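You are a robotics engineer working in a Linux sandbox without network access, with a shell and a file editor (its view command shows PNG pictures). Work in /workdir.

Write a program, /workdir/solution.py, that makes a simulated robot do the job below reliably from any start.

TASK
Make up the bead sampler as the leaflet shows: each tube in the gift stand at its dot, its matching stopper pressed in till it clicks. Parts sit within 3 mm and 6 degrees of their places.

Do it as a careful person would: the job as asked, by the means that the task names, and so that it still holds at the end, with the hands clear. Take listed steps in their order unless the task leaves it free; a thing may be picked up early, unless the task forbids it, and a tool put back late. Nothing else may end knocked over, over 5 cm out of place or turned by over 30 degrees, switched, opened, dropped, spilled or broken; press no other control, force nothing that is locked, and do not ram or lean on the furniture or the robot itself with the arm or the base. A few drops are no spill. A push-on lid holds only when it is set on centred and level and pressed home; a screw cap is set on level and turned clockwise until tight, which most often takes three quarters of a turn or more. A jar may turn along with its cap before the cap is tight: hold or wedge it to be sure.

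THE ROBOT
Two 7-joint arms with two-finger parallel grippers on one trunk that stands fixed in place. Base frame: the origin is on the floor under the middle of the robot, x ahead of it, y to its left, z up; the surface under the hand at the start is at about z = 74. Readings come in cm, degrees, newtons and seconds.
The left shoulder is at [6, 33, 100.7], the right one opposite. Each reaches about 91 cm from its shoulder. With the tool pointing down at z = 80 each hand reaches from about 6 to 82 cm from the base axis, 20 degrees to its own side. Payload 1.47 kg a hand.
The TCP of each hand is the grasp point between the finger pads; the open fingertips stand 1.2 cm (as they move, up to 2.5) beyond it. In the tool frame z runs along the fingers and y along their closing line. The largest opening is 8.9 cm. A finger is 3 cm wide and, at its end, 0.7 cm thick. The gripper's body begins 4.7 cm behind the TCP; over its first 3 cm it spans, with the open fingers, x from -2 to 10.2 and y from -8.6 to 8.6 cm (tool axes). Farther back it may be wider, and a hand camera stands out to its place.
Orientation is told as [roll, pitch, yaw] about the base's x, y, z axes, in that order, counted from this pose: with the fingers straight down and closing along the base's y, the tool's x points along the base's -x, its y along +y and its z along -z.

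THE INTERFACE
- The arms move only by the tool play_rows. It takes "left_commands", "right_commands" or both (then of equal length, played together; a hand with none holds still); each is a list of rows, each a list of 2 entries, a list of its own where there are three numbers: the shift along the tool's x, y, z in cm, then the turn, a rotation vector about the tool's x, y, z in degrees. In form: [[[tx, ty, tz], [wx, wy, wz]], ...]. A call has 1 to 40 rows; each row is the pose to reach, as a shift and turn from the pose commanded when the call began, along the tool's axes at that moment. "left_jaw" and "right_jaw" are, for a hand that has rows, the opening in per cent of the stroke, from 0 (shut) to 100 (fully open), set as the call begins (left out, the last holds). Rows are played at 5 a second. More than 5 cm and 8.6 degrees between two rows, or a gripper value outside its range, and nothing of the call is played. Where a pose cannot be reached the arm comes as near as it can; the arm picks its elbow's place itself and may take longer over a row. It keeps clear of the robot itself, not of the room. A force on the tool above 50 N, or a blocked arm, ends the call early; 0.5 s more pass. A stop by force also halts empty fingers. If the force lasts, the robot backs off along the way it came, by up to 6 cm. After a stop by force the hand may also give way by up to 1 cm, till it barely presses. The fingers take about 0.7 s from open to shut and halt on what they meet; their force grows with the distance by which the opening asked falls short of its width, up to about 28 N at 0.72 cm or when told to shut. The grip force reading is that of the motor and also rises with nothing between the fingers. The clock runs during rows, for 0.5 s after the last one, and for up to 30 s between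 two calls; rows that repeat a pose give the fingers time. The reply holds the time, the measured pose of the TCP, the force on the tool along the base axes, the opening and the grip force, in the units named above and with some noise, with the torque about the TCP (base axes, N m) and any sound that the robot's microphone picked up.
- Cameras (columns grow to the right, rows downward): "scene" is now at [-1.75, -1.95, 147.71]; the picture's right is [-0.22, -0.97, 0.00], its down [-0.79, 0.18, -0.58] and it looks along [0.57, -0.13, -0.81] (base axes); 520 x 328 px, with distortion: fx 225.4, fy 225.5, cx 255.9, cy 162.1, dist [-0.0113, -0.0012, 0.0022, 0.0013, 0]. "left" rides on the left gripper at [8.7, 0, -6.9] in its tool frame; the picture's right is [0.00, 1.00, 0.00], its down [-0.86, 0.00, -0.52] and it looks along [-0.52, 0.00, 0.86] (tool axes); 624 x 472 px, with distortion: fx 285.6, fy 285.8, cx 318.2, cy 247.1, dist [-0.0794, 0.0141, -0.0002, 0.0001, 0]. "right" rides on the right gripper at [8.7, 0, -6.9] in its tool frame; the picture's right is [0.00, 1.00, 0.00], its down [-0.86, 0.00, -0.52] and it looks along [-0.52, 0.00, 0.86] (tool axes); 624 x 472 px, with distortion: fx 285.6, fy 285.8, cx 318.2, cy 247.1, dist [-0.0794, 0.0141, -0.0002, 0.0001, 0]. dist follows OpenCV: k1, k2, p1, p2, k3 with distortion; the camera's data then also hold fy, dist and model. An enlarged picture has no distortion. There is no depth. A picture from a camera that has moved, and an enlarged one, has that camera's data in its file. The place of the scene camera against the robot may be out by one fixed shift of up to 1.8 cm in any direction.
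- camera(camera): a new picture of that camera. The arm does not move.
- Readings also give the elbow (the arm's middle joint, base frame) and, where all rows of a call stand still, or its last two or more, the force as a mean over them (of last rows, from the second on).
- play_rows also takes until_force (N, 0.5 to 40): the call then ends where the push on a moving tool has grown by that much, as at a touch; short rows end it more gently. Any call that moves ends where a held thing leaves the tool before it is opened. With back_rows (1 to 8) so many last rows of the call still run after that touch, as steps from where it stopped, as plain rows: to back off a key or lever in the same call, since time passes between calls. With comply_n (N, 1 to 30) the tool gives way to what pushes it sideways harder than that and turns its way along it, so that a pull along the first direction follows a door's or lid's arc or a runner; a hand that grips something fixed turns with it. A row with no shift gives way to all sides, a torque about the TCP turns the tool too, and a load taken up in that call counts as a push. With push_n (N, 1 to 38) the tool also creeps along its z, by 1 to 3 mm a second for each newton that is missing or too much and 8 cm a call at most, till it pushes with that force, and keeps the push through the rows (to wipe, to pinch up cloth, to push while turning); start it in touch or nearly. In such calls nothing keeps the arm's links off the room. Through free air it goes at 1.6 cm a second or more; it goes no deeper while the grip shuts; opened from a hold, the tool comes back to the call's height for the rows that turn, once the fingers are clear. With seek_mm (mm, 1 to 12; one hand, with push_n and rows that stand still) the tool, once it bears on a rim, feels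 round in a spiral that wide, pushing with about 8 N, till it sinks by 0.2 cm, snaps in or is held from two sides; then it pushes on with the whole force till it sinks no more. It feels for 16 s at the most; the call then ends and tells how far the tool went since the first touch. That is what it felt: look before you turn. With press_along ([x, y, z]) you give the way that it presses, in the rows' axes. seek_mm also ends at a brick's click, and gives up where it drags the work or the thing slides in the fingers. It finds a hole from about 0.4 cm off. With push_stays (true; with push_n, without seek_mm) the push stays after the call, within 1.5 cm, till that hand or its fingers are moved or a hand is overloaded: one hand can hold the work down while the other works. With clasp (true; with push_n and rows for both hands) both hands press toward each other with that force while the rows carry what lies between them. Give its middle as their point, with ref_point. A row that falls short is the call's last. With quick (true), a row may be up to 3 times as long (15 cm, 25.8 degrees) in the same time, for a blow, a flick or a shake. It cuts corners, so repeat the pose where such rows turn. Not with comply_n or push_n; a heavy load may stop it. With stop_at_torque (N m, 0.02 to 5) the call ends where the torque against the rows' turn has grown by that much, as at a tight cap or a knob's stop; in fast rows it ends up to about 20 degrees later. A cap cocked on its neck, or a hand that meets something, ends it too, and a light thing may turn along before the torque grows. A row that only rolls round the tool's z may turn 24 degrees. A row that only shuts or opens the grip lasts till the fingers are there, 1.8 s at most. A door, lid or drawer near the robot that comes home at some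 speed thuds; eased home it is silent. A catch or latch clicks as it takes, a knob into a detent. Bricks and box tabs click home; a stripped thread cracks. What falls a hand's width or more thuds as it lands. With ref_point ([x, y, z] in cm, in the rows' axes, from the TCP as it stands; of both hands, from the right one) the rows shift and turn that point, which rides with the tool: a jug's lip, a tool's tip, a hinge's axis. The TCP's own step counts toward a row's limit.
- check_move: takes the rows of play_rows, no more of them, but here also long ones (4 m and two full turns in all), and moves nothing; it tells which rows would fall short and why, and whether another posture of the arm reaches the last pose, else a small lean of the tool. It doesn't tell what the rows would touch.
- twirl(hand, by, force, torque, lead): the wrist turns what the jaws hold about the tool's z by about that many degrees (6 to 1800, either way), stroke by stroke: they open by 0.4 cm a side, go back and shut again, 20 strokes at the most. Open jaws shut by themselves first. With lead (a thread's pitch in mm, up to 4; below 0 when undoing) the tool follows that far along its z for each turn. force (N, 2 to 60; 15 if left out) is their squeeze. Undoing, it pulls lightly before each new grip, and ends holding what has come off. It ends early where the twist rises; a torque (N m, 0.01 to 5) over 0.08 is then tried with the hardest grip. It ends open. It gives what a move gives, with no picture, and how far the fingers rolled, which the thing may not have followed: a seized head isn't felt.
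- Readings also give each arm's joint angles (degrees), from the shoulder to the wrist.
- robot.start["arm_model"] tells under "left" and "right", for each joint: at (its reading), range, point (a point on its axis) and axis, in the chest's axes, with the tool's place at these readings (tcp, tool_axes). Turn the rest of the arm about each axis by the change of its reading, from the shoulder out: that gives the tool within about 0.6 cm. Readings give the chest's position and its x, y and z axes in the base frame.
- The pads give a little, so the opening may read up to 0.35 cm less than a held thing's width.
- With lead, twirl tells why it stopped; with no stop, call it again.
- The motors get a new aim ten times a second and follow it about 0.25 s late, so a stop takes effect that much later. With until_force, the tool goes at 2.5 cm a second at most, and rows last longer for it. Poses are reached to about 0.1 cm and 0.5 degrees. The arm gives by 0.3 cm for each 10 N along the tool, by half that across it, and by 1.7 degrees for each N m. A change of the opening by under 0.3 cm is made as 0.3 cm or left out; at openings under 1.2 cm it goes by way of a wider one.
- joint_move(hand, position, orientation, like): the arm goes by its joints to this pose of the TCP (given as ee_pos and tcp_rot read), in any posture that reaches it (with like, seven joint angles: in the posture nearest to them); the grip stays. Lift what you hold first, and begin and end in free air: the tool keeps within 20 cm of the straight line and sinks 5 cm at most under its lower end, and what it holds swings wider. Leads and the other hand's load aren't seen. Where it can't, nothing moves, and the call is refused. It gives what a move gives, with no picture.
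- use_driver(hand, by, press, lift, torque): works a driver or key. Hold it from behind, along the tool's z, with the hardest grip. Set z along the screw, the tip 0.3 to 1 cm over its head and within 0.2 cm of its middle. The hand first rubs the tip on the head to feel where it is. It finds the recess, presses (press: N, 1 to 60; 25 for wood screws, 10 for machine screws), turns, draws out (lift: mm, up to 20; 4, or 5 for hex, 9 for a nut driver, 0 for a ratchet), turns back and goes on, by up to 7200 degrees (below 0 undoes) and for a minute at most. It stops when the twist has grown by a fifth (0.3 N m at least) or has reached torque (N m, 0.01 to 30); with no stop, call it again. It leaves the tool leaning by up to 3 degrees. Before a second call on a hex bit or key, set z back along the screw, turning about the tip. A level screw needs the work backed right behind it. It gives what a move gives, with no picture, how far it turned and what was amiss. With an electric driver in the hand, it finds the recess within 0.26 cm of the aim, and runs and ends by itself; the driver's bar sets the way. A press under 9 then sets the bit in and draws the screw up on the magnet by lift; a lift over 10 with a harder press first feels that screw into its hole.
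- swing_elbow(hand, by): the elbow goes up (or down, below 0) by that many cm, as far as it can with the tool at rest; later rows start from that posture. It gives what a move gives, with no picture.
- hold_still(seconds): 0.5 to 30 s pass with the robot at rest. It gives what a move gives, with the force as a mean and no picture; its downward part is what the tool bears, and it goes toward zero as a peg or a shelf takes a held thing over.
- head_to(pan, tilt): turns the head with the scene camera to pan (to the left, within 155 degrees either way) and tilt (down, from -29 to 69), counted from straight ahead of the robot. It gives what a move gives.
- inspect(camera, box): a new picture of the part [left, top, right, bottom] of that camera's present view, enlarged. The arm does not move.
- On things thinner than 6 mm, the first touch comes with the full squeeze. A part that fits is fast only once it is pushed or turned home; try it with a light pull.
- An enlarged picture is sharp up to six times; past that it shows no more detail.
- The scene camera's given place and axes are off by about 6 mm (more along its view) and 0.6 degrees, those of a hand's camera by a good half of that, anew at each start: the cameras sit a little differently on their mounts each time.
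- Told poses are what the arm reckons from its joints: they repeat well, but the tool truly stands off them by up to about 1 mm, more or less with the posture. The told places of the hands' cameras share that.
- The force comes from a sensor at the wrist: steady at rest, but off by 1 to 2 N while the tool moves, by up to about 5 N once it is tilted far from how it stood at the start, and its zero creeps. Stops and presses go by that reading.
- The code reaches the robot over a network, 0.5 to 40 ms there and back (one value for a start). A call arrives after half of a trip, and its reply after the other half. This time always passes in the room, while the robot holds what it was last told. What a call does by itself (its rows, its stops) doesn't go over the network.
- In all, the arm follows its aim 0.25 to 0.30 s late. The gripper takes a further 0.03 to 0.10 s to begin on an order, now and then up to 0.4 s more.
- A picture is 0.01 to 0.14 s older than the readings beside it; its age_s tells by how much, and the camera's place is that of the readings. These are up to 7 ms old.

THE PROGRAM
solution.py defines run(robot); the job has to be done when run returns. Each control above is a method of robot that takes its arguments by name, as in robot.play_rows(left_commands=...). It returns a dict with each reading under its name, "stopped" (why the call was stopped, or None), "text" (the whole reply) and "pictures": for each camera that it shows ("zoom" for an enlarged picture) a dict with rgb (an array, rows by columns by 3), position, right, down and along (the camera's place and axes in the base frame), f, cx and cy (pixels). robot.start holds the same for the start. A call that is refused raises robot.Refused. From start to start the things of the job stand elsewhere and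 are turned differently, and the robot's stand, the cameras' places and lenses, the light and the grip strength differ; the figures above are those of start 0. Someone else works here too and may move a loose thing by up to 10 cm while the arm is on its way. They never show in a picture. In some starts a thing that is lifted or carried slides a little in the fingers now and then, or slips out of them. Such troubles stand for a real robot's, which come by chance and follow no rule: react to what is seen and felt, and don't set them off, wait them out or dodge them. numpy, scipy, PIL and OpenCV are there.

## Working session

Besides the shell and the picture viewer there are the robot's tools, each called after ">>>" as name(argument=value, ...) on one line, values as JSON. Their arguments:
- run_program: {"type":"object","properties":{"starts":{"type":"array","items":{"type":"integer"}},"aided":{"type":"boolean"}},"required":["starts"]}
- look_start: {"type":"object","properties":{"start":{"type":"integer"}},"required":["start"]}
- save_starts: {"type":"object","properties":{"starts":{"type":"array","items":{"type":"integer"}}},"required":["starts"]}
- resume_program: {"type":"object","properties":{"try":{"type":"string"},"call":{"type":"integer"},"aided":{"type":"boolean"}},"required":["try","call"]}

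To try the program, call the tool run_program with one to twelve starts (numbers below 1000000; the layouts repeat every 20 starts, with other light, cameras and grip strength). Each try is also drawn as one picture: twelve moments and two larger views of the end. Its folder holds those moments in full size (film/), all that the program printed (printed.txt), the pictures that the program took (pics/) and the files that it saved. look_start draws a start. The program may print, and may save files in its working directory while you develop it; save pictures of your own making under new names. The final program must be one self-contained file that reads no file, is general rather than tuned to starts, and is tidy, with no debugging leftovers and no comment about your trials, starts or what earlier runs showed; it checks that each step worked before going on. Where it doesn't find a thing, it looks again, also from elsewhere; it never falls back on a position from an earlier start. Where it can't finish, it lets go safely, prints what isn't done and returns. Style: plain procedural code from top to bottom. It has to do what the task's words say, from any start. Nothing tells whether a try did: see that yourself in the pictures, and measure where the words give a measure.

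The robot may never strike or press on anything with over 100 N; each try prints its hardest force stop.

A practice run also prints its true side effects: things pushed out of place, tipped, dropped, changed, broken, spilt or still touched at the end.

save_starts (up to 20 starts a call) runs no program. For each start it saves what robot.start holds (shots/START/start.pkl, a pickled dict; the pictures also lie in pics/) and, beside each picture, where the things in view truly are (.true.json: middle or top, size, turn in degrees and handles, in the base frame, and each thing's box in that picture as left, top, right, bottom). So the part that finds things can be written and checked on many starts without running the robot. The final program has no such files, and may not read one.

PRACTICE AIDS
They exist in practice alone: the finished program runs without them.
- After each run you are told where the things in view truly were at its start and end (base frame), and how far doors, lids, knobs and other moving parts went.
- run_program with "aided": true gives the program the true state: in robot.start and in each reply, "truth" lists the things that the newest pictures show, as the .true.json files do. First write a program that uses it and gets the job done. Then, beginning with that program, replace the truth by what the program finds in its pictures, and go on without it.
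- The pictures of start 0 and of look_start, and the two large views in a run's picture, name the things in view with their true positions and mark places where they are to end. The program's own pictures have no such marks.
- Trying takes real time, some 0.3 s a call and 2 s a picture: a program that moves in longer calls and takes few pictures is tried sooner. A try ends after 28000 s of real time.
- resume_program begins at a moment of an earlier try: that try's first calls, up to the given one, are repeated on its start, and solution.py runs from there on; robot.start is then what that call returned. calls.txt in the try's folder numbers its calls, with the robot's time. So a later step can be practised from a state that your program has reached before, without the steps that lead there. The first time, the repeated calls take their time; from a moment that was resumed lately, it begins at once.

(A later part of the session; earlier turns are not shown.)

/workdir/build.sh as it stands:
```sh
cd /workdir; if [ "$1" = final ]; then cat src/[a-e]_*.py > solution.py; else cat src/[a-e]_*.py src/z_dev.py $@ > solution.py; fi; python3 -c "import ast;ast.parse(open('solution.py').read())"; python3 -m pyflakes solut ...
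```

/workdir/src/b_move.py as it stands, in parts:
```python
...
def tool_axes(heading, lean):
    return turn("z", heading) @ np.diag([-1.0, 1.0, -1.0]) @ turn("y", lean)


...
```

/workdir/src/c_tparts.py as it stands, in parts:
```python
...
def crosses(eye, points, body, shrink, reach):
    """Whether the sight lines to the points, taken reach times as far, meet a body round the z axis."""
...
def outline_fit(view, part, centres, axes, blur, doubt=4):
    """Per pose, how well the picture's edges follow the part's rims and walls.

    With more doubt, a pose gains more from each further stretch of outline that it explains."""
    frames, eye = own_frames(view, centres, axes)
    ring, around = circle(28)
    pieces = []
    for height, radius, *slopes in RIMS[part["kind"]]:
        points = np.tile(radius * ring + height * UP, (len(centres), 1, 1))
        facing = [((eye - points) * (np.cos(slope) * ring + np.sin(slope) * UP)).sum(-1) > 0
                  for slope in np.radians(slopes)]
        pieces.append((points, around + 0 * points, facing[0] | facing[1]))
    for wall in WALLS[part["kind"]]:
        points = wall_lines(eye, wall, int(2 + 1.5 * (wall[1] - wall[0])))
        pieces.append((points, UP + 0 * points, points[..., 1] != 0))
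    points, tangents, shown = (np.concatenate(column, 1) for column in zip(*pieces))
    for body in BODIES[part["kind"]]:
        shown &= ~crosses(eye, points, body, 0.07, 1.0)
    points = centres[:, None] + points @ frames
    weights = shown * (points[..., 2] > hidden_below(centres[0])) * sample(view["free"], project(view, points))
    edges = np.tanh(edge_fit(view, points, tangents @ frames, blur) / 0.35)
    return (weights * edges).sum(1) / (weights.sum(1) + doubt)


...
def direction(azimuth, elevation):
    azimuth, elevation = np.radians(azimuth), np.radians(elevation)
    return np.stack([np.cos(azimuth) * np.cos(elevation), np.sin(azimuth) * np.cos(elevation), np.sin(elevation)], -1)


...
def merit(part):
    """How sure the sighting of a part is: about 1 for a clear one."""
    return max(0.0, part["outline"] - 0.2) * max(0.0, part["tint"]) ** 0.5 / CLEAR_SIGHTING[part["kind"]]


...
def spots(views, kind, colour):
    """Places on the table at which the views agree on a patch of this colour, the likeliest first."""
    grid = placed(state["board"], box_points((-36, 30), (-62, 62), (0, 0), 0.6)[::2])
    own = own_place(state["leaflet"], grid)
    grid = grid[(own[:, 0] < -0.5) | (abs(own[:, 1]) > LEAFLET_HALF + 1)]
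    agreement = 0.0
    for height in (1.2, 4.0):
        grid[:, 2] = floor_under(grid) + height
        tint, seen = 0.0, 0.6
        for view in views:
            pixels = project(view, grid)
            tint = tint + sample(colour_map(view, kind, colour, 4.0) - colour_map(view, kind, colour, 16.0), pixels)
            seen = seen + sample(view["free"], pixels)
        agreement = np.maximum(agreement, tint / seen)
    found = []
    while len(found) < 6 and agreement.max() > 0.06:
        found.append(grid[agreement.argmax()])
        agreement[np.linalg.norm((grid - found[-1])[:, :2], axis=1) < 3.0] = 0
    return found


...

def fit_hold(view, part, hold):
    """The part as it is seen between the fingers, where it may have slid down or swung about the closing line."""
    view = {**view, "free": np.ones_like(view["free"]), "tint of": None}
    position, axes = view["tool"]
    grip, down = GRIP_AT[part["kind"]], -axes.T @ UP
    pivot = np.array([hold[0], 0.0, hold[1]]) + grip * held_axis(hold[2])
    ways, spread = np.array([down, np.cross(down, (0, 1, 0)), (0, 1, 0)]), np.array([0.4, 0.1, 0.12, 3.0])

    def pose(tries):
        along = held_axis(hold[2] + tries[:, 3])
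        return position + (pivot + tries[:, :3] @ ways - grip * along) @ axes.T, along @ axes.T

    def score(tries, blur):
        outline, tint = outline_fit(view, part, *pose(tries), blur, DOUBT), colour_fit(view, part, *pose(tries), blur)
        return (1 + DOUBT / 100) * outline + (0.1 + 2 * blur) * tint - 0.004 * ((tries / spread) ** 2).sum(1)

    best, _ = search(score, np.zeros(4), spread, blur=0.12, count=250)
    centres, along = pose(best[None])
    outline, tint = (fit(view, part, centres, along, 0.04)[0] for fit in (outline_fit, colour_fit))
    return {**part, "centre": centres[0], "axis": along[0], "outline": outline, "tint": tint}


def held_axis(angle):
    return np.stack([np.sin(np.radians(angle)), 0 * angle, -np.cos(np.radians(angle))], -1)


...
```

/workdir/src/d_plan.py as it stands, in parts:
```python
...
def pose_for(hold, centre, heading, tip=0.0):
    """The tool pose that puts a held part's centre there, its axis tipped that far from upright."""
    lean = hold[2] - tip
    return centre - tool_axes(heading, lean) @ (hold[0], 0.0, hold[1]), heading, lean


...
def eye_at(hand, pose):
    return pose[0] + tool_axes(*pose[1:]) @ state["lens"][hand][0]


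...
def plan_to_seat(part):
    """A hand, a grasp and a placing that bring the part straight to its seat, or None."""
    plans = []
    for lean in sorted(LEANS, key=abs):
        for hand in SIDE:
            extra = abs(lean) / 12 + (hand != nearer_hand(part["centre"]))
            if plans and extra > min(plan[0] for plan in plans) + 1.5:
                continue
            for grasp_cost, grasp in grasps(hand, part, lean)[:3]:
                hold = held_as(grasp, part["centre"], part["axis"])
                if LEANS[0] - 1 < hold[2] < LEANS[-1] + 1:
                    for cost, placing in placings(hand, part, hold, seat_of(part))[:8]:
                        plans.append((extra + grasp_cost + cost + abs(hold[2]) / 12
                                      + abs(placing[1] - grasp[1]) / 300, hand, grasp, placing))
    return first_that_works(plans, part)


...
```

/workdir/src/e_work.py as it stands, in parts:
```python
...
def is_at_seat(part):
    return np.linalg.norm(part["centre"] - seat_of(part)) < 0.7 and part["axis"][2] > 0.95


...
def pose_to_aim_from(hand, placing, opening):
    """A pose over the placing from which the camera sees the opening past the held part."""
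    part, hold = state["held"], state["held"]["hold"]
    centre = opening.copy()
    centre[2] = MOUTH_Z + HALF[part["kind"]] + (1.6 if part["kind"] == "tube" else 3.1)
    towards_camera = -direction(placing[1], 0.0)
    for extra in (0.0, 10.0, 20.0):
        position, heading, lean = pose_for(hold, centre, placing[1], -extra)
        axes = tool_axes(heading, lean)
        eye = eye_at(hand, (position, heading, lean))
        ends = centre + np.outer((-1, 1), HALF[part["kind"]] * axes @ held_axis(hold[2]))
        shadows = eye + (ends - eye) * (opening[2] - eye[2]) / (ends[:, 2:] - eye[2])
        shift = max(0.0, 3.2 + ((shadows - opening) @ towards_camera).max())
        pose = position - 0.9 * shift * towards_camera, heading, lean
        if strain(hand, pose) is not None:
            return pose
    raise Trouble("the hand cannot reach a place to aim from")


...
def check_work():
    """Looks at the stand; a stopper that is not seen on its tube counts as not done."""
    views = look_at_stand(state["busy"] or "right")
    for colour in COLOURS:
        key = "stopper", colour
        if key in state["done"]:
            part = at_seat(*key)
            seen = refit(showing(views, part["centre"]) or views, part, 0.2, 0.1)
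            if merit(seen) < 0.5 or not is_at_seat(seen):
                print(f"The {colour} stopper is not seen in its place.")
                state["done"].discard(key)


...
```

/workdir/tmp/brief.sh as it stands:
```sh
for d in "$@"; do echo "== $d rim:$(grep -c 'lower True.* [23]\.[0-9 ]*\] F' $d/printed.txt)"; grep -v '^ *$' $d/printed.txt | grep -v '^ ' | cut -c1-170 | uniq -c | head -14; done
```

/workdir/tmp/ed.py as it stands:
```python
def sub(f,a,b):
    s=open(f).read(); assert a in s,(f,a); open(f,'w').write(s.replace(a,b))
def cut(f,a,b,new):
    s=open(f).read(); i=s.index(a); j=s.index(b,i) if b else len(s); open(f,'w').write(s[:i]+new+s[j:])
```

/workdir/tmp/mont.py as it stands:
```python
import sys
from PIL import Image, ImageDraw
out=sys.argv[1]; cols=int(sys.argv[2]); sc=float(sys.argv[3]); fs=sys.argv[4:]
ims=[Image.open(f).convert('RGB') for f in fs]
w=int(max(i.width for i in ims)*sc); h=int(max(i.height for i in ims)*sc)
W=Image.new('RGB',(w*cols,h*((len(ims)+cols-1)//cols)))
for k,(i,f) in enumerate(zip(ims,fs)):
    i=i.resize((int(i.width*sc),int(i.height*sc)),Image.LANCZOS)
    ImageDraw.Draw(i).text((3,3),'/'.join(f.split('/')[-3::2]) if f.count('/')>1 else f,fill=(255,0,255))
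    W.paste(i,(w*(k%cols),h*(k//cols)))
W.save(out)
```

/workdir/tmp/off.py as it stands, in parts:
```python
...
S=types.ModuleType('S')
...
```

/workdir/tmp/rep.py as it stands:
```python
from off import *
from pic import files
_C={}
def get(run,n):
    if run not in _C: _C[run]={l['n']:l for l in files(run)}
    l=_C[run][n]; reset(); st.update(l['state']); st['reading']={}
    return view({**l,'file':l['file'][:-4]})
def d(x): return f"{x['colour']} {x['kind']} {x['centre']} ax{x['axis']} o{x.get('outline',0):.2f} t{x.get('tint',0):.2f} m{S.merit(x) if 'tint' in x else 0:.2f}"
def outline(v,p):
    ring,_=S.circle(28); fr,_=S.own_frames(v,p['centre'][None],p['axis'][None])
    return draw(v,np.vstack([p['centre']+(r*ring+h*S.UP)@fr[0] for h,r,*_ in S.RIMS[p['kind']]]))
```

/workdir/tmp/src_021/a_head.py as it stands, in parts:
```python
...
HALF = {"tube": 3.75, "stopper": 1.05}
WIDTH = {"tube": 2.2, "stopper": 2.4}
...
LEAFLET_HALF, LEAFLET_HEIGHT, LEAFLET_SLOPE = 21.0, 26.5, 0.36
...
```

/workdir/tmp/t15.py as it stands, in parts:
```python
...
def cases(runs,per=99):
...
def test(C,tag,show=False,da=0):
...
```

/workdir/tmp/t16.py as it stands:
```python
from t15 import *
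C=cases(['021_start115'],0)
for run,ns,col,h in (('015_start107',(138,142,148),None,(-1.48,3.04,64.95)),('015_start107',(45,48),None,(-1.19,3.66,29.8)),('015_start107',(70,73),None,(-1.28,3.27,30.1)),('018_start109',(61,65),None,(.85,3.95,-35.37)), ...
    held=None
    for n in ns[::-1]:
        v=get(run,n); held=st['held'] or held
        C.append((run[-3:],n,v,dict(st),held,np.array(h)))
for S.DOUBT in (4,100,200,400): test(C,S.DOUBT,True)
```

View /workdir/tmp/a.png

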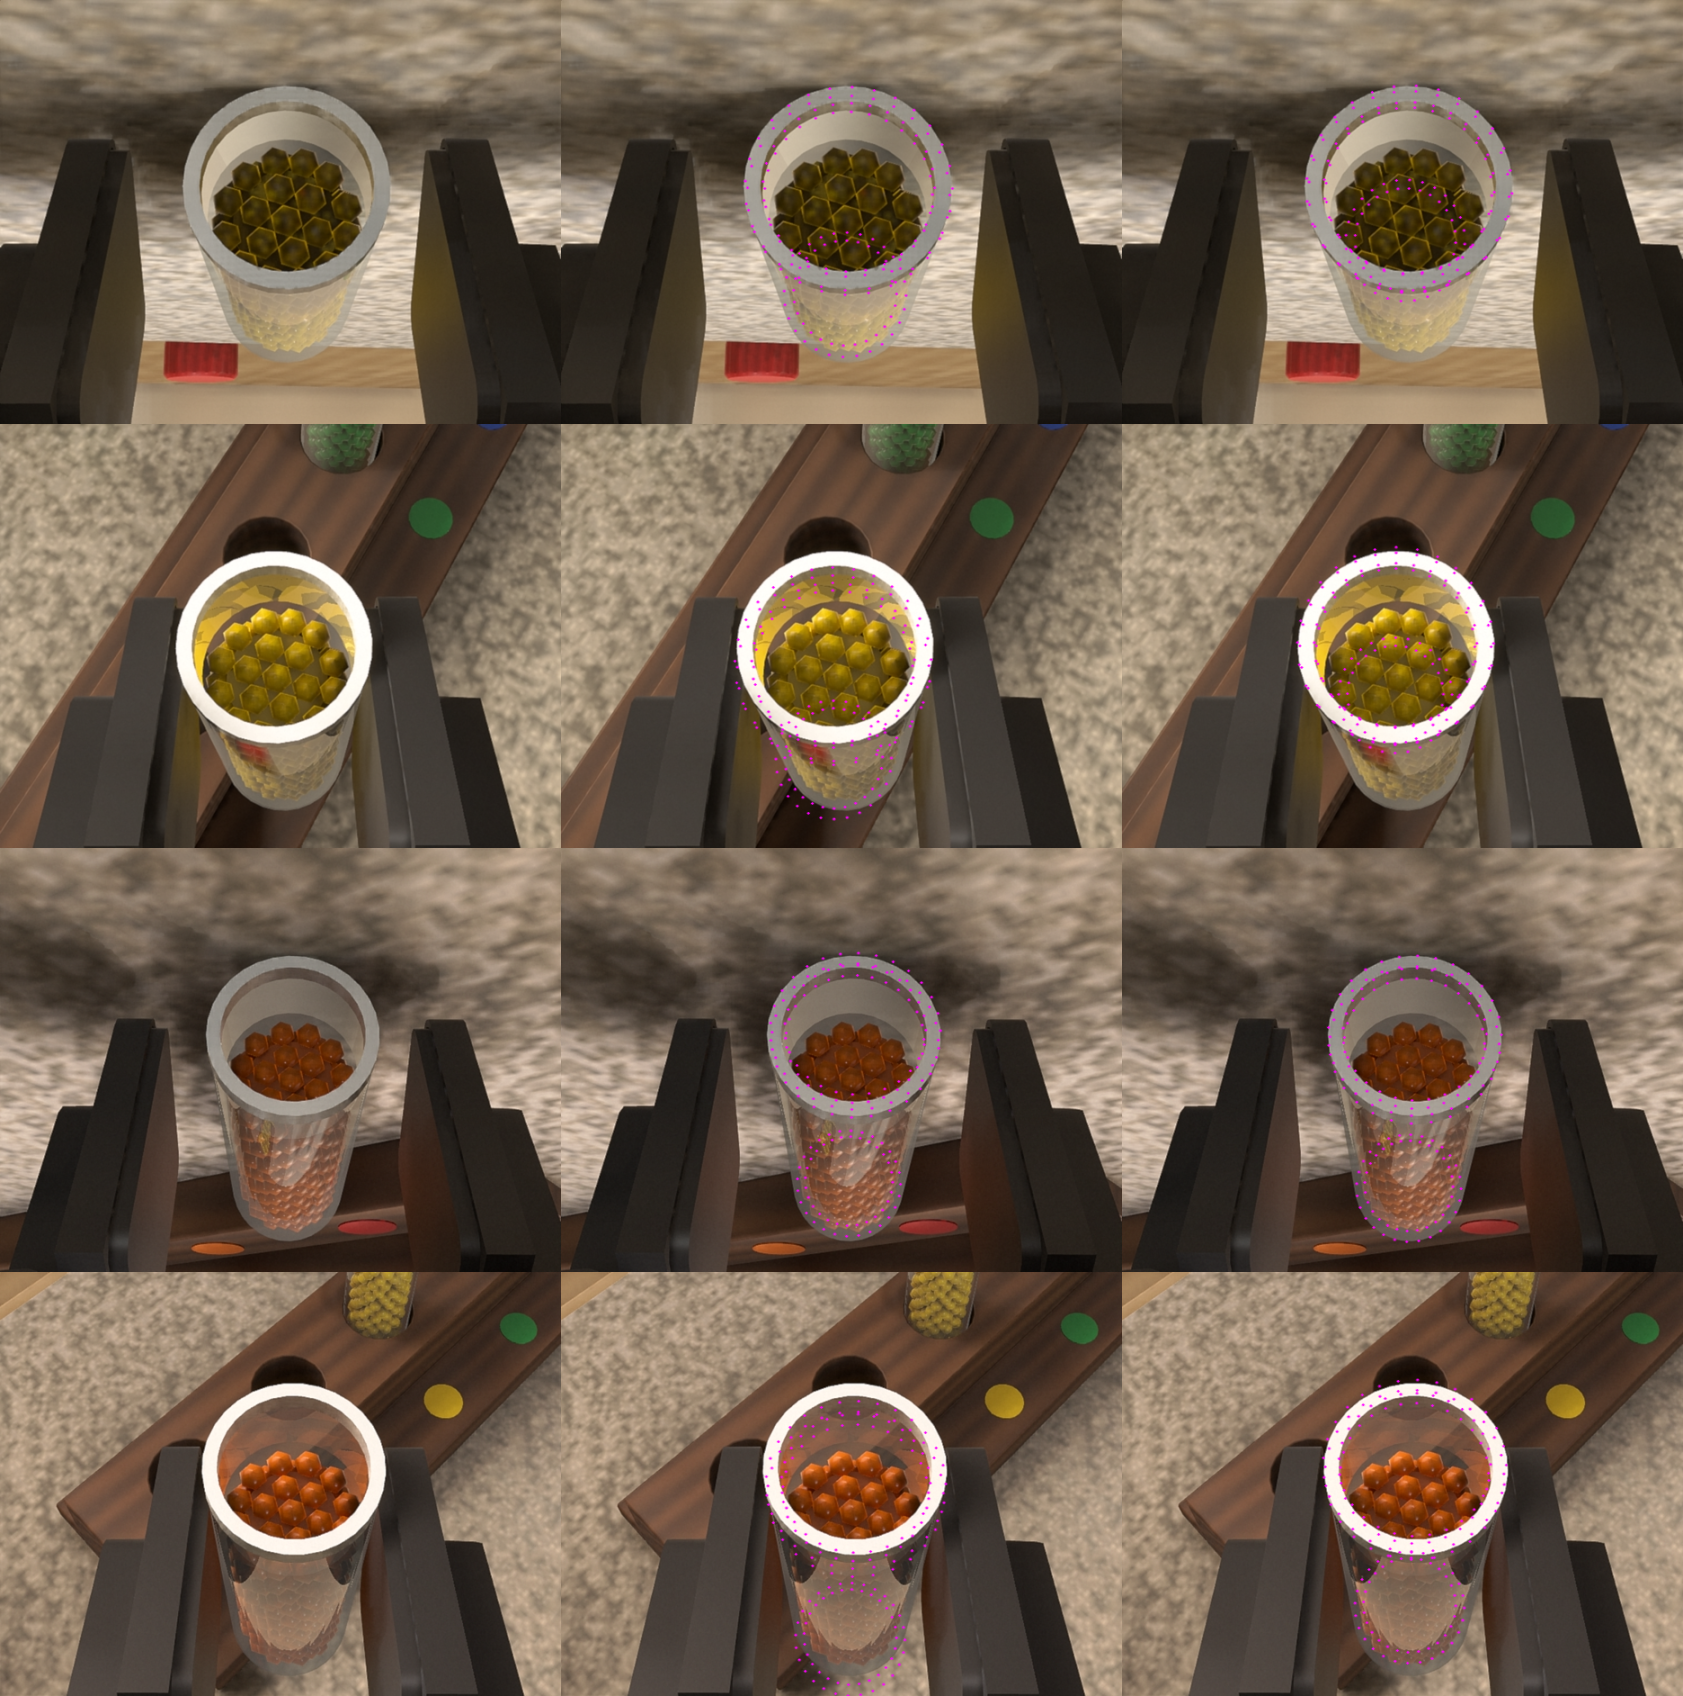

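```bash
cd /workdir && PYTHONPATH=tmp python3 - <<'E'
from ed import *
sub('src/c_tparts.py','''        shown &= ~crosses(eye, points, body, 0.07, 1.0)
''','''        shown &= ~crosses(eye, points, body, 0.07, 1.0)
    if part["kind"] == "tube":
        shown &= (points[..., 2] > COLLAR[0] - 1.0) | ~crosses(eye, points, COLLAR, -0.12, 1.0)
''')
sub('src/a_head.py','''
LEAFLET_HALF''','''COLLAR = (3.46, 3.75, 1.11)

LEAFLET_HALF''')
E
cd tmp; sed -i 's/(4,100,200,400)/(4,100,200)/' t16.py; python3 t16.py
```

```text
    115 45 tube blue 15 [ 0.04  0.04 -0.06 -0.01  0.84]
    115 48 tube blue 15 [ 0.02 -0.03  0.17 -0.41  0.83]
    115 117 tube yellow 90 [-0.14 -0.08 -0.07  0.47  0.83]
    115 133 tube yellow 104 [-0.    0.08 -0.01  0.61  0.78]
    115 136 tube yellow 104 [ 0.04  0.11 -0.06  0.61  0.75]
    115 150 tube yellow 55 [ 0.9  -0.    0.01 -6.88  0.87]
    115 154 tube yellow 55 [ 1.33  0.14 -0.24 -9.1   0.94]
    107 148 tube orange 65 [ 0.53  0.06 -0.39 -3.61  0.88]
    107 142 tube orange 65 [ 0.53  0.03 -0.48 -3.83  0.89]
    107 138 tube orange 65 [-0.08 -0.09 -0.1  -0.1   0.82]
    107 48 tube blue 30 [ 0.12 -0.06  0.05 -1.39  0.84]
    107 45 tube blue 30 [ 0.02 -0.03 -0.   -0.33  0.83]
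    107 73 tube green 30 [ 0.06  0.    0.03 -0.43  0.82]
    107 70 tube green 30 [-0.4  -0.    0.09  3.01  0.8 ]
    109 65 tube blue -35 [-0.06 -0.38  0.21 -2.45  0.78]
    109 61 tube blue -35 [ 0.03 -0.31  0.1  -2.55  0.67]
    115 244 tube yellow 55 [ 0.97 -0.11 -0.23 -8.27  0.95]
    115 172 tube yellow 55 [ 1.08  0.13 -0.11 -7.26  0.95]
    115 166 tube yellow 55 [ 1.07  0.12 -0.11 -7.24  0.95]
4 19 mean [ 0.32 -0.02 -0.06 -2.59  0.84] sd [0.5  0.13 0.17 3.47 0.07] worst -0.4 1.33
    115 45 tube blue 15 [ 0.05  0.04 -0.06 -0.11  0.84]
    115 48 tube blue 15 [0.06 0.07 0.01 0.1  0.85]
    115 117 tube yellow 90 [-0.12 -0.07 -0.05  0.44  0.83]
    115 133 tube yellow 104 [-0.    0.08 -0.01  0.6   0.78]
    115 136 tube yellow 104 [ 0.02  0.1  -0.07  0.63  0.75]
    115 150 tube yellow 55 [ 0.9  -0.    0.01 -6.88  0.87]
    115 154 tube yellow 55 [ 0.17  0.2  -0.03  0.23  0.87]
    107 148 tube orange 65 [ 0.27  0.01 -0.45 -1.94  0.86]
    107 142 tube orange 65 [ 0.52  0.1  -0.33 -3.21  0.88]
    107 138 tube orange 65 [-0.08 -0.08 -0.06 -0.06  0.81]
    107 48 tube blue 30 [ 0.12 -0.06  0.05 -1.4   0.84]
    107 45 tube blue 30 [ 0.02 -0.03 -0.   -0.32  0.83]
    107 73 tube green 30 [ 0.05  0.    0.03 -0.38  0.82]
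    107 70 tube green 30 [-0.41  0.01  0.04  3.2   0.8 ]
    109 65 tube blue -35 [-0.06 -0.39  0.21 -2.51  0.78]
    109 61 tube blue -35 [ 0.02 -0.33  0.1  -2.68  0.67]
    115 244 tube yellow 55 [ 0.8   0.23  0.71 -4.38  0.83]
    115 172 tube yellow 55 [ 0.24  0.15  0.   -0.73  0.89]
    115 166 tube yellow 55 [ 0.47  0.15 -0.04 -2.42  0.89]
100 19 mean [ 0.16  0.01  0.   -1.15  0.82] sd [0.31 0.15 0.22 2.16 0.05] worst -0.41 0.9
    115 45 tube blue 15 [ 0.06  0.04 -0.07 -0.14  0.84]
    115 48 tube blue 15 [ 0.05  0.09 -0.02  0.33  0.83]
    115 117 tube yellow 90 [-0.14 -0.08 -0.07  0.43  0.83]
    115 133 tube yellow 104 [-0.    0.08 -0.01  0.63  0.78]
    115 136 tube yellow 104 [ 0.03  0.12 -0.06  0.72  0.75]
    115 150 tube yellow 55 [ 0.09  0.01 -0.02 -0.65  0.73]
    115 154 tube yellow 55 [ 0.18  0.2  -0.02  0.18  0.87]
    107 148 tube orange 65 [ 0.53  0.11 -0.29 -3.21  0.88]
    107 142 tube orange 65 [ 0.53  0.08 -0.37 -3.46  0.88]
    107 138 tube orange 65 [-0.13 -0.13 -0.18 -0.03  0.81]
    107 48 tube blue 30 [ 0.12 -0.06  0.04 -1.39  0.84]
    107 45 tube blue 30 [ 0.02 -0.02 -0.01 -0.3   0.83]
    107 73 tube green 30 [ 0.05  0.    0.03 -0.36  0.82]
    107 70 tube green 30 [-0.42  0.01  0.05  3.29  0.8 ]
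    109 65 tube blue -35 [-0.06 -0.4   0.21 -2.58  0.78]
    109 61 tube blue -35 [ 0.02 -0.32  0.1  -2.6   0.67]
    115 244 tube yellow 55 [ 0.82  0.24  0.75 -4.39  0.83]
    115 172 tube yellow 55 [ 0.45  0.14 -0.01 -2.37  0.87]
    115 166 tube yellow 55 [ 0.29  0.15  0.02 -1.03  0.9 ]
200 19 mean [ 0.13  0.01  0.   -0.89  0.82] sd [0.28 0.16 0.22 1.79 0.06] worst -0.42 0.82
```

```bash
cd /workdir/tmp && cat > t18.py <<'E'
from t15 import *
runs=sorted(os.path.basename(r) for r in glob.glob('/workdir/runs/02[01]_*'))
for run in runs[:0]: pass
R={}
for grp in (runs[:4],runs[4:8],runs[8:]):
    C=[c for c in cases(grp) if abs(c[5][2])<35]
    for kind in ('tube','stopper'):
        K=[c for c in C if c[4]['kind']==kind]
        for S.DOUBT in (4,200):
            test(K,(kind,S.DOUBT)); test(K,(kind,S.DOUBT,'da4'),da=4)
    del C,K
E
time python3 t18.py
```

```text
('tube', 4) 40 mean [0.02 0.02 0.01 0.06 0.81] sd [0.08 0.04 0.05 0.49 0.03] worst -0.25 0.15
('tube', 4, 'da4') 40 mean [0.   0.03 0.   0.21 0.81] sd [0.09 0.04 0.05 0.62 0.03] worst -0.32 0.16
('tube', 200) 40 mean [0.02 0.03 0.   0.   0.81] sd [0.11 0.04 0.06 0.7  0.03] worst -0.26 0.49
('tube', 200, 'da4') 40 mean [-0.01  0.03  0.    0.26  0.81] sd [0.11 0.05 0.06 0.73 0.03] worst -0.36 0.17
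('stopper', 4) 40 mean [ 0.    0.    0.01 -0.01  0.81] sd [0.03 0.04 0.05 0.51 0.04] worst -0.07 0.05
('stopper', 4, 'da4') 40 mean [-0.01  0.01  0.    0.43  0.81] sd [0.04 0.03 0.05 0.45 0.04] worst -0.11 0.05
('stopper', 200) 40 mean [ 0.   -0.    0.01 -0.02  0.81] sd [0.05 0.04 0.05 0.94 0.04] worst -0.12 0.09
('stopper', 200, 'da4') 40 mean [-0.04  0.    0.01  1.09  0.8 ] sd [0.08 0.04 0.06 1.54 0.04] worst -0.21 0.08
('tube', 4) 41 mean [0.02 0.02 0.01 0.03 0.8 ] sd [0.08 0.04 0.05 0.45 0.05] worst -0.12 0.28
('tube', 4, 'da4') 41 mean [0.   0.02 0.01 0.16 0.8 ] sd [0.07 0.04 0.05 0.43 0.05] worst -0.15 0.15
('tube', 200) 41 mean [0.02 0.03 0.   0.03 0.8 ] sd [0.08 0.05 0.05 0.41 0.05] worst -0.15 0.25
('tube', 200, 'da4') 41 mean [0.   0.02 0.01 0.14 0.8 ] sd [0.07 0.04 0.05 0.43 0.05] worst -0.19 0.16
('stopper', 4) 73 mean [0.   0.01 0.   0.15 0.82] sd [0.04 0.04 0.04 0.35 0.02] worst -0.11 0.09
('stopper', 4, 'da4') 73 mean [-0.01  0.01  0.    0.57  0.82] sd [0.03 0.04 0.04 0.47 0.02] worst -0.09 0.06
('stopper', 200) 73 mean [-0.02 -0.    0.01  0.55  0.82] sd [0.05 0.03 0.04 1.05 0.02] worst -0.12 0.07
('stopper', 200, 'da4') 73 mean [-0.1   0.    0.03  2.7   0.79] sd [0.05 0.05 0.04 1.61 0.04] worst -0.21 0.02
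('tube', 4) 30 mean [-0.01  0.02 -0.    0.21  0.82] sd [0.08 0.04 0.05 0.52 0.04] worst -0.2 0.16
('tube', 4, 'da4') 30 mean [-0.03  0.02 -0.01  0.44  0.82] sd [0.11 0.04 0.05 0.73 0.04] worst -0.26 0.16
('tube', 200) 30 mean [-0.02  0.02 -0.01  0.32  0.82] sd [0.09 0.04 0.05 0.67 0.04] worst -0.22 0.15
('tube', 200, 'da4') 30 mean [-0.04  0.02 -0.    0.48  0.82] sd [0.1  0.04 0.05 0.69 0.04] worst -0.24 0.15
('stopper', 4) 30 mean [-0.   -0.01  0.01 -0.12  0.81] sd [0.03 0.03 0.03 0.63 0.03] worst -0.07 0.06
('stopper', 4, 'da4') 30 mean [-0.03 -0.01  0.01  0.52  0.81] sd [0.04 0.04 0.04 0.75 0.03] worst -0.12 0.05
('stopper', 200) 30 mean [-0.02 -0.02  0.02 -0.02  0.81] sd [0.04 0.04 0.04 1.31 0.03] worst -0.11 0.06
('stopper', 200, 'da4') 30 mean [-0.1  -0.02  0.04  2.18  0.79] sd [0.07 0.05 0.05 1.86 0.04] worst -0.25 0.07
real	3m45.242s
user	3m34.339s
sys	0m11.337s
```

```bash
cd /workdir && PYTHONPATH=tmp python3 - <<'E'
from ed import *
sub('src/c_tparts.py','''blur, DOUBT)''','''blur, doubt)''')
sub('src/c_tparts.py','''(1 + DOUBT / 100)''','''(1 + doubt / 100)''')
sub('src/c_tparts.py','''np.array([0.4, 0.1, 0.12, 3.0])
''','''np.array([0.4, 0.1, 0.12, 3.0])
    doubt = 200 if seen_end_on(part, hold) else 4
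''')
sub('src/c_tparts.py','''def fit_hold(view, part, hold):''','''def seen_end_on(part, hold):
    """Whether a held tube points at the hand's camera, so that its collar hides much of it."""
    return part["kind"] == "tube" and 27 < hold[2] < 62


def fit_hold(view, part, hold):''')
sub('src/d_plan.py','''extra + grasp_cost + cost + abs(hold[2]) / 12
''','''extra + grasp_cost + cost + abs(hold[2]) / 12 + seen_end_on(part, hold)
''')
E
cd tmp; cat > t19.py <<'E'
from rep import *
v=get('021_start115',154)
for kind,holds in (('tube',[(0,3.6,0),(-.6,3.5,15),(-1.2,3.66,30),(-1.3,3.34,55),(-1.48,3.04,65),(.85,3.95,-35)]),('stopper',[(0,2.25,0),(0,2.3,20),(0,2.3,45),(0,2.3,65),(0,2.3,-30)])):
  for hold in holds:
    hold=np.array(hold,float); opening=np.array([0,0,S.STAND_Z if kind=='tube' else S.MOUTH_Z]); centre=opening.copy()
    centre[2]=S.MOUTH_Z+S.HALF[kind]+(1.6 if kind=='tube' else 3.1); tc=-S.direction(0.,0.)
    position,heading,lean=S.pose_for(hold,centre,0.,0); axes=S.tool_axes(heading,lean); eye=S.eye_at('right',(position,heading,lean))
    ends=centre+np.outer((-1,1),S.HALF[kind]*axes@S.held_axis(hold[2]))
    f=lambda e:((eye+(e-eye)*(opening[2]-eye[2])/(e[:,2:]-eye[2])-opening)@tc)
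    print(kind,hold,'eye',eye-opening,'old',0.9*(3.2+f(ends).max()),'rim',f(ends+S.WIDTH[kind]/2*tc))
E
python3 t19.py
```

```text
tube [0.  3.6 0. ] eye [-8.72 -0.01 20.78] old -0.5345303867403316 rim [ -2.22 -13.97]
tube [-0.6  3.5 15. ] eye [-6.25 -0.01 22.73] old 0.7227123765790312 rim [-0.88 -6.86]
tube [-1.2   3.66 30.  ] eye [-3.2  -0.01 24.35] old 1.8763030002418242 rim [ 0.37 -1.64]
tube [-1.3   3.34 55.  ] eye [ 2.83 -0.01 24.26] old 6.238395946316825 rim [2.48 6.28]
tube [-1.48  3.04 65.  ] eye [ 4.91 -0.01 23.59] old 9.103013558387044 rim [3.29 9.56]
tube [  0.85   3.95 -35.  ] eye [-12.8   -0.01  14.61] old -5.852639047516987 rim [  -7.77 -197.74]
stopper [0.   2.25 0.  ] eye [-8.72 -0.01 13.53] old 0.5474209012464083 rim [-1.04 -3.49]
stopper [ 0.   2.3 20. ] eye [-4.97 -0.01 15.99] old 1.8048138144251034 rim [ 0.29 -0.62]
stopper [ 0.   2.3 45. ] eye [ 0.5  -0.01 16.98] old 3.079387032375425 rim [1.58 1.95]
stopper [ 0.   2.3 65. ] eye [ 4.86 -0.01 16.04] old 4.979099298553524 rim [2.65 4.11]
stopper [  0.    2.3 -30. ] eye [-12.27  -0.01   7.96] old -4.166919866189502 rim [ -5.86 -19.68]
```

```bash
cd /workdir && PYTHONPATH=tmp python3 - <<'E'
from ed import *
sub('src/e_work.py','''        ends = centre + np.outer((-1, 1), HALF[part["kind"]] * axes @ held_axis(hold[2]))
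        shadows = eye + (ends - eye) * (opening[2] - eye[2]) / (ends[:, 2:] - eye[2])
        shift = max(0.0, 3.2 + ((shadows - opening) @ towards_camera).max())
        pose = position - 0.9 * shift * towards_camera, heading, lean
''','''        rims = centre + np.outer((-1, 1), HALF[part["kind"]] * axes @ held_axis(hold[2]))
        rims += WIDTH[part["kind"]] / 2 * towards_camera
        shadows = eye + (rims - eye) * (opening[2] - eye[2]) / (rims[:, 2:] - eye[2])
        shift = max(0.0, 1.6 + ((shadows - opening) @ towards_camera).max())
        pose = position - shift * towards_camera, heading, lean
''')
sub('src/e_work.py','if merit(seen) < 0.5 or not is_at_seat(seen):\n                print','if merit(seen) < 0.4 or not is_at_seat(seen):\n                print')
E
cat > tmp/weak.py <<'E'
_press=press; _K=[0]
def press(hand,force,unloaded):
    if force<25:
        _K[0]+=1
        if _K[0] in (1,3,5): force=7.0
    return _press(hand,force,unloaded)
E
sh build.sh tmp/weak.py
```

```text
(no output)
```

>>> run_program(starts=[113,115,104])

```text
start 113: the program ran to its end; ended at 491 s after 334 calls; force stops 0; side effects: none; picture: runs/022_start113/film.png
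truly, at the start (base frame, cm): red bead tube middle [64.6, 14.7, 78.9], turned -179.0 degrees; orange bead tube middle [53.7, 19.9, 78.9], turned 139.0 degrees; yellow bead tube middle [48.9, 10.5, 78.9], turned 115.0 degrees; green bead tube middle [57.9, 6.5, 78.9], turned 110.0 degrees; blue bead tube middle [64.2, 20.7, 78.9], turned -139.0 degrees; red stopper middle [44.4, -42.4, 76.2], turned 138.0 degrees; orange stopper middle [57.5, -26.9, 76.2], turned -176.0 degrees; yellow stopper middle [57.0, -35.0, 76.2], turned -90.0 degrees; green stopper middle [62.3, -41.5, 76.2], turned -102.0 degrees; blue stopper middle [45.6, -24.7, 76.2], turned 94.0 degrees; cream project board middle [55.0, -12.0, 75.8], turned -90.0 degrees; walnut gift stand middle [57.5, -12.0, 77.0], turned -90.0 degrees
truly, at the end (base frame, cm): red bead tube middle [58.0, -3.5, 79.7], turned -179.0 degrees; orange bead tube middle [58.0, -7.8, 79.7], turned 139.0 degrees; yellow bead tube middle [58.0, -12.0, 79.7], turned 114.0 degrees; green bead tube middle [58.0, -16.2, 79.7], turned 105.0 degrees; blue bead tube middle [58.0, -20.4, 79.7], turned -109.0 degrees; red stopper middle [58.0, -3.5, 83.7], turned 135.0 degrees; orange stopper middle [58.0, -7.8, 83.7], turned 170.0 degrees; yellow stopper middle [58.0, -12.0, 83.7], turned -91.0 degrees; green stopper middle [58.0, -16.2, 83.7], turned -101.0 degrees; blue stopper middle [58.0, -20.4, 83.7], turned 95.0 degrees

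start 115: the program ran to its end; ended at 492 s after 320 calls; force stops 0; side effects: none; picture: runs/022_start115/film.png
truly, at the start (base frame, cm): red bead tube middle [61.5, 11.5, 79.2], turned -90.0 degrees; orange bead tube middle [53.0, 14.2, 79.2], turned -90.0 degrees; yellow bead tube middle [47.5, 4.7, 78.9], turned 57.0 degrees; green bead tube middle [61.5, 6.0, 79.2], turned -90.0 degrees; blue bead tube middle [61.7, 20.7, 78.9], turned 29.0 degrees; red stopper middle [52.6, -47.4, 75.0], turned 155.0 degrees; orange stopper middle [58.5, -27.5, 76.2], turned -137.0 degrees; yellow stopper middle [58.0, -32.6, 76.2], turned 172.0 degrees; green stopper middle [61.1, -45.0, 76.2], turned 2.0 degrees; blue stopper middle [44.0, -29.3, 76.2], turned 175.0 degrees; walnut gift stand middle [57.5, -12.0, 77.0], turned -90.0 degrees; cream project board middle [55.0, -12.0, 75.8], turned -90.0 degrees
truly, at the end (base frame, cm): red bead tube middle [57.9, -3.6, 79.7], turned -90.0 degrees; orange bead tube middle [57.9, -7.9, 79.7], turned -97.0 degrees; yellow bead tube middle [57.9, -12.0, 79.7], turned 56.0 degrees; green bead tube middle [57.9, -16.3, 79.7], turned -82.0 degrees; blue bead tube middle [57.9, -20.5, 79.7], turned 59.0 degrees; red stopper middle [57.9, -3.6, 83.7], turned 154.0 degrees; orange stopper middle [57.9, -7.9, 83.7], turned -121.0 degrees; yellow stopper middle [57.9, -12.0, 83.7], turned 173.0 degrees; green stopper middle [57.9, -16.3, 83.7], turned 4.0 degrees; blue stopper middle [57.9, -20.5, 83.7], turned 174.0 degrees

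start 104: the program ran to its end; ended at 488 s after 335 calls; force stops 0; side effects: none; picture: runs/022_start104/film.png
truly, at the start (base frame, cm): red bead tube middle [61.5, 16.5, 79.2], turned -90.0 degrees; orange bead tube middle [47.4, 17.5, 78.9], turned 162.0 degrees; yellow bead tube middle [45.0, 12.7, 78.9], turned 53.0 degrees; green bead tube middle [58.9, 8.1, 78.9], turned -17.0 degrees; blue bead tube middle [64.3, 26.5, 78.9], turned 93.0 degrees; red stopper middle [46.9, -35.2, 76.2], turned -76.0 degrees; orange stopper middle [60.7, -26.3, 76.2], turned 85.0 degrees; yellow stopper middle [57.0, -30.0, 76.2], turned -90.0 degrees; green stopper middle [59.3, -39.2, 76.2], turned -32.0 degrees; blue stopper middle [47.9, -22.9, 76.2], turned -70.0 degrees; walnut gift stand middle [57.5, -7.0, 77.0], turned -90.0 degrees; cream project board middle [55.0, -7.0, 75.8], turned -90.0 degrees
truly, at the end (base frame, cm): red bead tube middle [58.0, 1.4, 79.7], turned -89.0 degrees; orange bead tube middle [57.9, -2.9, 79.7], turned 162.0 degrees; yellow bead tube middle [58.0, -7.0, 79.7], turned 53.0 degrees; green bead tube middle [57.9, -11.3, 79.7], turned -15.0 degrees; blue bead tube middle [57.9, -15.5, 79.7], turned 123.0 degrees; red stopper middle [58.0, 1.4, 83.7], turned -79.0 degrees; orange stopper middle [57.9, -2.9, 83.7], turned 85.0 degrees; yellow stopper middle [58.0, -7.0, 83.7], turned -91.0 degrees; green stopper middle [57.9, -11.3, 83.7], turned -31.0 degrees; blue stopper middle [57.9, -15.5, 83.7], turned -70.0 degrees
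```

```bash
cd /workdir && sh tmp/brief.sh runs/022_*; grep -h 'press\|heard' runs/022_start104/printed.txt runs/022_start115/printed.txt | cut -c1-150; ls runs | head -20; ls runs/001*/pics | head -30
```

```text
== runs/022_start104 rim:0
      1 The red stopper: it is not between the fingers.
      1 The bead sampler is made up.
      1 cpu 41 mem 459
== runs/022_start113 rim:0
      1 The bead sampler is made up.
      1 cpu 46 mem 503
== runs/022_start115 rim:0
      1 The bead sampler is made up.
      1 cpu 42 mem 459
  #174 266s press False [57.94  1.44 86.06] F[ 0.2 -0.2  0.9] [0.0]
      #188 heard: snap
  #194 294s press True [57.85  1.61 87.21] F[ 0.2 -0.6  2.1] [0.0]
      #214 heard: snap
  #219 330s press True [58.03 -3.02 85.9 ] F[2.4 1.1 1.4] [0.0]
  #241 360s press False [57.9  -7.   86.07] F[0.3 0.  0.8] [0.0]
      #255 heard: snap
  #262 389s press True [57.9  -6.89 87.2 ] F[-0.1 -1.   2.5] [0.0]
      #282 heard: snap
  #288 426s press True [ 58.09 -11.27  85.8 ] F[-0.4  1.3 -0.7] [0.0]
  #310 455s press False [ 57.97 -15.56  86.03] F[-0.2  0.2  0.6] [0.0]
      #322 heard: snap
  #328 476s press True [ 58.05 -15.6   87.18] F[-0.6  0.3  0.7] [0.0]
  #159 267s press False [58.08 -3.97 86.52] F[ 0.1 -0.1  2.1] [0.0]
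      #173 heard: snap
  #180 297s press True [58.14 -3.48 87.14] F[-0.4 -0.2  0.6] [0.0]
      #200 heard: snap
  #206 336s press True [58.04 -7.92 85.91] F[ 1.   0.9 -0.1] [0.0]
  #228 365s press False [ 58.06 -12.07  85.95] F[ 0.  -0.4  0.6] [0.0]
      #244 heard: snap
  #250 400s press True [ 57.92 -12.05  87.21] F[0.6 0.2 0.7] [0.0]
      #268 heard: snap
  #273 431s press True [ 57.91 -16.4   85.79] F[ 1.5  0.3 -0.1] [0.0]
  #295 459s press False [ 57.96 -20.51  86.1 ] F[ 0.5 -0.2  0.4] [0.0]
      #307 heard: snap
  #313 480s press True [ 57.86 -20.48  87.18] F[ 0.3 -0.1  0.7] [0.0]
002_start1
004_start19
005_start19
006_start1
007_start1
008_start7
009_start7
010_start0
010_start10
010_start18
010_start22
010_start25
010_start3
010_start34
010_start8
011_start100
011_start101
012_start100
013_start100
014_start100ls: cannot access 'runs/001*/pics': No such file or directory
```

View /workdir/runs/022_start104/film.png

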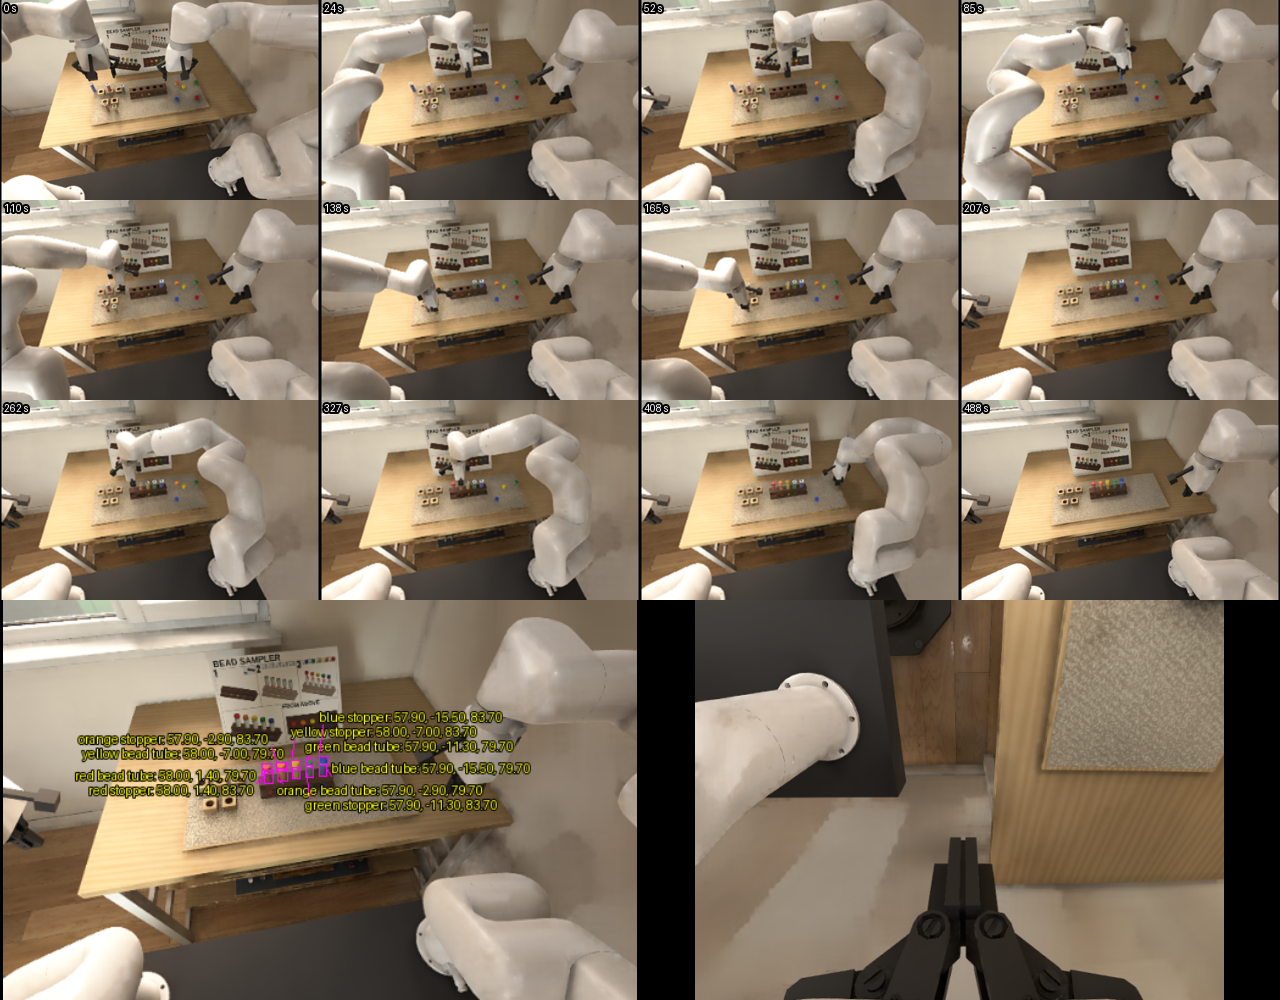

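```bash
cd /workdir && sed -n '136,146p' runs/021_start115/calls.txt | cut -c1-120; python3 tmp/mkres.py 021_start115 140 'work_on("tube","yellow")' after
```

```text
136 253.7 s inspect
137 254.9 s play_rows
138 256.8 s play_rows
139 258.4 s play_rows
140 259.5 s play_rows
141 261.5 s play_rows
142 261.5 s inspect
143 263.5 s play_rows
144 263.5 s inspect
145 264.5 s check_move
146 267.1 s play_rows
state of 142 right None 2
```

>>> resume_program(try="021_start115", call=140)

```text
start 115: the program ran to its end; ended at 345 s after 50 calls; force stops 0; side effects: none; picture: runs/023_start115/film.png
truly, at the start (base frame, cm): red bead tube middle [61.5, 11.5, 79.2], turned -90.0 degrees; orange bead tube middle [53.0, 14.2, 79.2], turned -90.0 degrees; yellow bead tube middle [47.5, 4.7, 78.9], turned 57.0 degrees; green bead tube middle [61.5, 6.0, 79.2], turned -90.0 degrees; blue bead tube middle [61.7, 20.7, 78.9], turned 29.0 degrees; red stopper middle [52.6, -47.4, 75.0], turned 155.0 degrees; orange stopper middle [58.5, -27.5, 76.2], turned -137.0 degrees; yellow stopper middle [58.0, -32.6, 76.2], turned 172.0 degrees; green stopper middle [61.1, -45.0, 76.2], turned 2.0 degrees; blue stopper middle [44.0, -29.3, 76.2], turned 175.0 degrees; walnut gift stand middle [57.5, -12.0, 77.0], turned -90.0 degrees; cream project board middle [55.0, -12.0, 75.8], turned -90.0 degrees
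truly, at the end (base frame, cm): red bead tube middle [61.5, 11.5, 79.2], turned -90.0 degrees; orange bead tube middle [53.0, 14.2, 79.2], turned -90.0 degrees; yellow bead tube middle [58.0, -12.0, 79.7], turned 105.0 degrees; green bead tube middle [58.1, -16.2, 79.7], turned -90.0 degrees; blue bead tube middle [58.0, -20.3, 79.7], turned 59.0 degrees; red stopper middle [52.6, -47.4, 75.0], turned 155.0 degrees; orange stopper middle [58.5, -27.5, 76.2], turned -137.0 degrees; yellow stopper middle [58.0, -32.6, 76.2], turned 172.0 degrees; blue stopper middle [44.0, -29.3, 76.2], turned 175.0 degrees; walnut gift stand middle [57.5, -12.0, 77.0], turned -90.0 degrees; cream project board middle [55.0, -12.0, 75.8], turned -90.0 degrees; leaflet middle [86.3, -16.8, 87.3], turned -98.0 degrees
```

```bash
cd /workdir && grep -v '^ *$' runs/023_start115/printed.txt | cut -c1-200; grep check runs/023_start115/joints.txt | cut -c1-200
```

```text
  #144 264s look_into yellow tube [ 49.88 -26.68  76.27] ax[-0.26  0.97 -0.  ] o0.61 t0.46 m0.84 [1.6]
  #145 264s plan_to_seat (right, ([ 49.18 -24.07  78.33], -74.96, -25.00), ([ 56.52 -10.61  82.44], -225.00, 65.19)) [0.7]
  #147 268s refit pick_up yellow tube [ 49.84 -26.76  76.28] ax[-0.26  0.97  0.  ] o0.68 t0.27 m0.75 [0.1]
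  #149 272s lower False [ 0.03 -0.01 -0.07] F[-0.2 -0.1 -0.5] [0.0]
  #150 272s fit_hold [-1.59  2.93 64.96] -> [-1.56  3.01 63.78] y-0.03 o0.74 [0.3]
  #154 282s fit_hold [-1.59  2.93 64.96] -> [-1.35  3.06 64.06] y0.02 o0.87 [0.3]
  #154 282s see_opening None [0.0]
  #159 294s find_stand (array([ 57.58, -12.08,  -0.2 ]), 'roygb') [0.5]
The yellow tube: the hand cannot reach a place to aim from.
  #166 306s fit_hold [-1.35  3.06 64.06] -> [-1.38  3.23 63.56] y0.06 o0.77 [0.2]
  #168 309s lower True [0.02 0.05 1.17] F[0.2 0.  0.2] [0.0]
  #175 323s look_into yellow tube [ 49.56 -37.68  78.88] ax[-0. -0.  1.] o0.73 t0.54 m1.19 [0.5]
  #176 323s plan_to_seat (right, ([ 49.56 -37.68  82.48], -60.00, 0.00), ([ 57.97 -12.08  83.35], -60.00, -0.05)) [1.2]
  #178 326s refit pick_up yellow tube [ 49.6  -37.65  78.89] ax[-0. -0.  1.] o0.74 t0.57 m1.24 [0.1]
  #180 330s lower False [-0.01  0.03 -0.06] F[-0.1 -0.1  0.2] [0.0]
  #181 330s fit_hold [-0.04  3.54  0.25] -> [-0.04  3.51  0.83] y-0.08 o0.67 [0.2]
  #184 336s fit_hold [-0.04  3.54  0.25] -> [-0.02  3.69  0.49] y-0.03 o0.78 [0.2]
  #184 336s see_opening [0.   0.08 0.  ] [0.0]
  #187 342s lower True [0.02 0.01 0.43] F[0.3 0.1 0.2] [0.0]
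  #190 344s refit seat_part yellow tube [ 57.89 -11.99  79.79] ax[0. 0. 1.] o0.87 t0.68 m1.69 [0.1]
cpu 7 mem 192
#145 check every row is in reach
#160 check every row is in reach
#163 check every row is in reach
#176 check every row is in reach
```

```bash
cd /workdir && ls runs/023_start115/pics | head -30; python3 tmp/mont.py tmp/a.png 2 1 $(ls runs/023_start115/pics/*zoom.png | sed -n '4,5p')
```

```text
174_zoom.json
174_zoom.png
176_zoom.json
176_zoom.png
179_zoom.json
179_zoom.png
183_zoom.json
183_zoom.png
187_zoom.json
187_zoom.png
191_right.json
191_right.png
193_right.json
193_right.png
201_zoom.json
201_zoom.png
209_zoom.json
209_zoom.png
211_zoom.json
211_zoom.png
214_zoom.json
214_zoom.png
217_zoom.json
217_zoom.png
220_zoom.json
220_zoom.png
227_zoom.json
227_zoom.png
```

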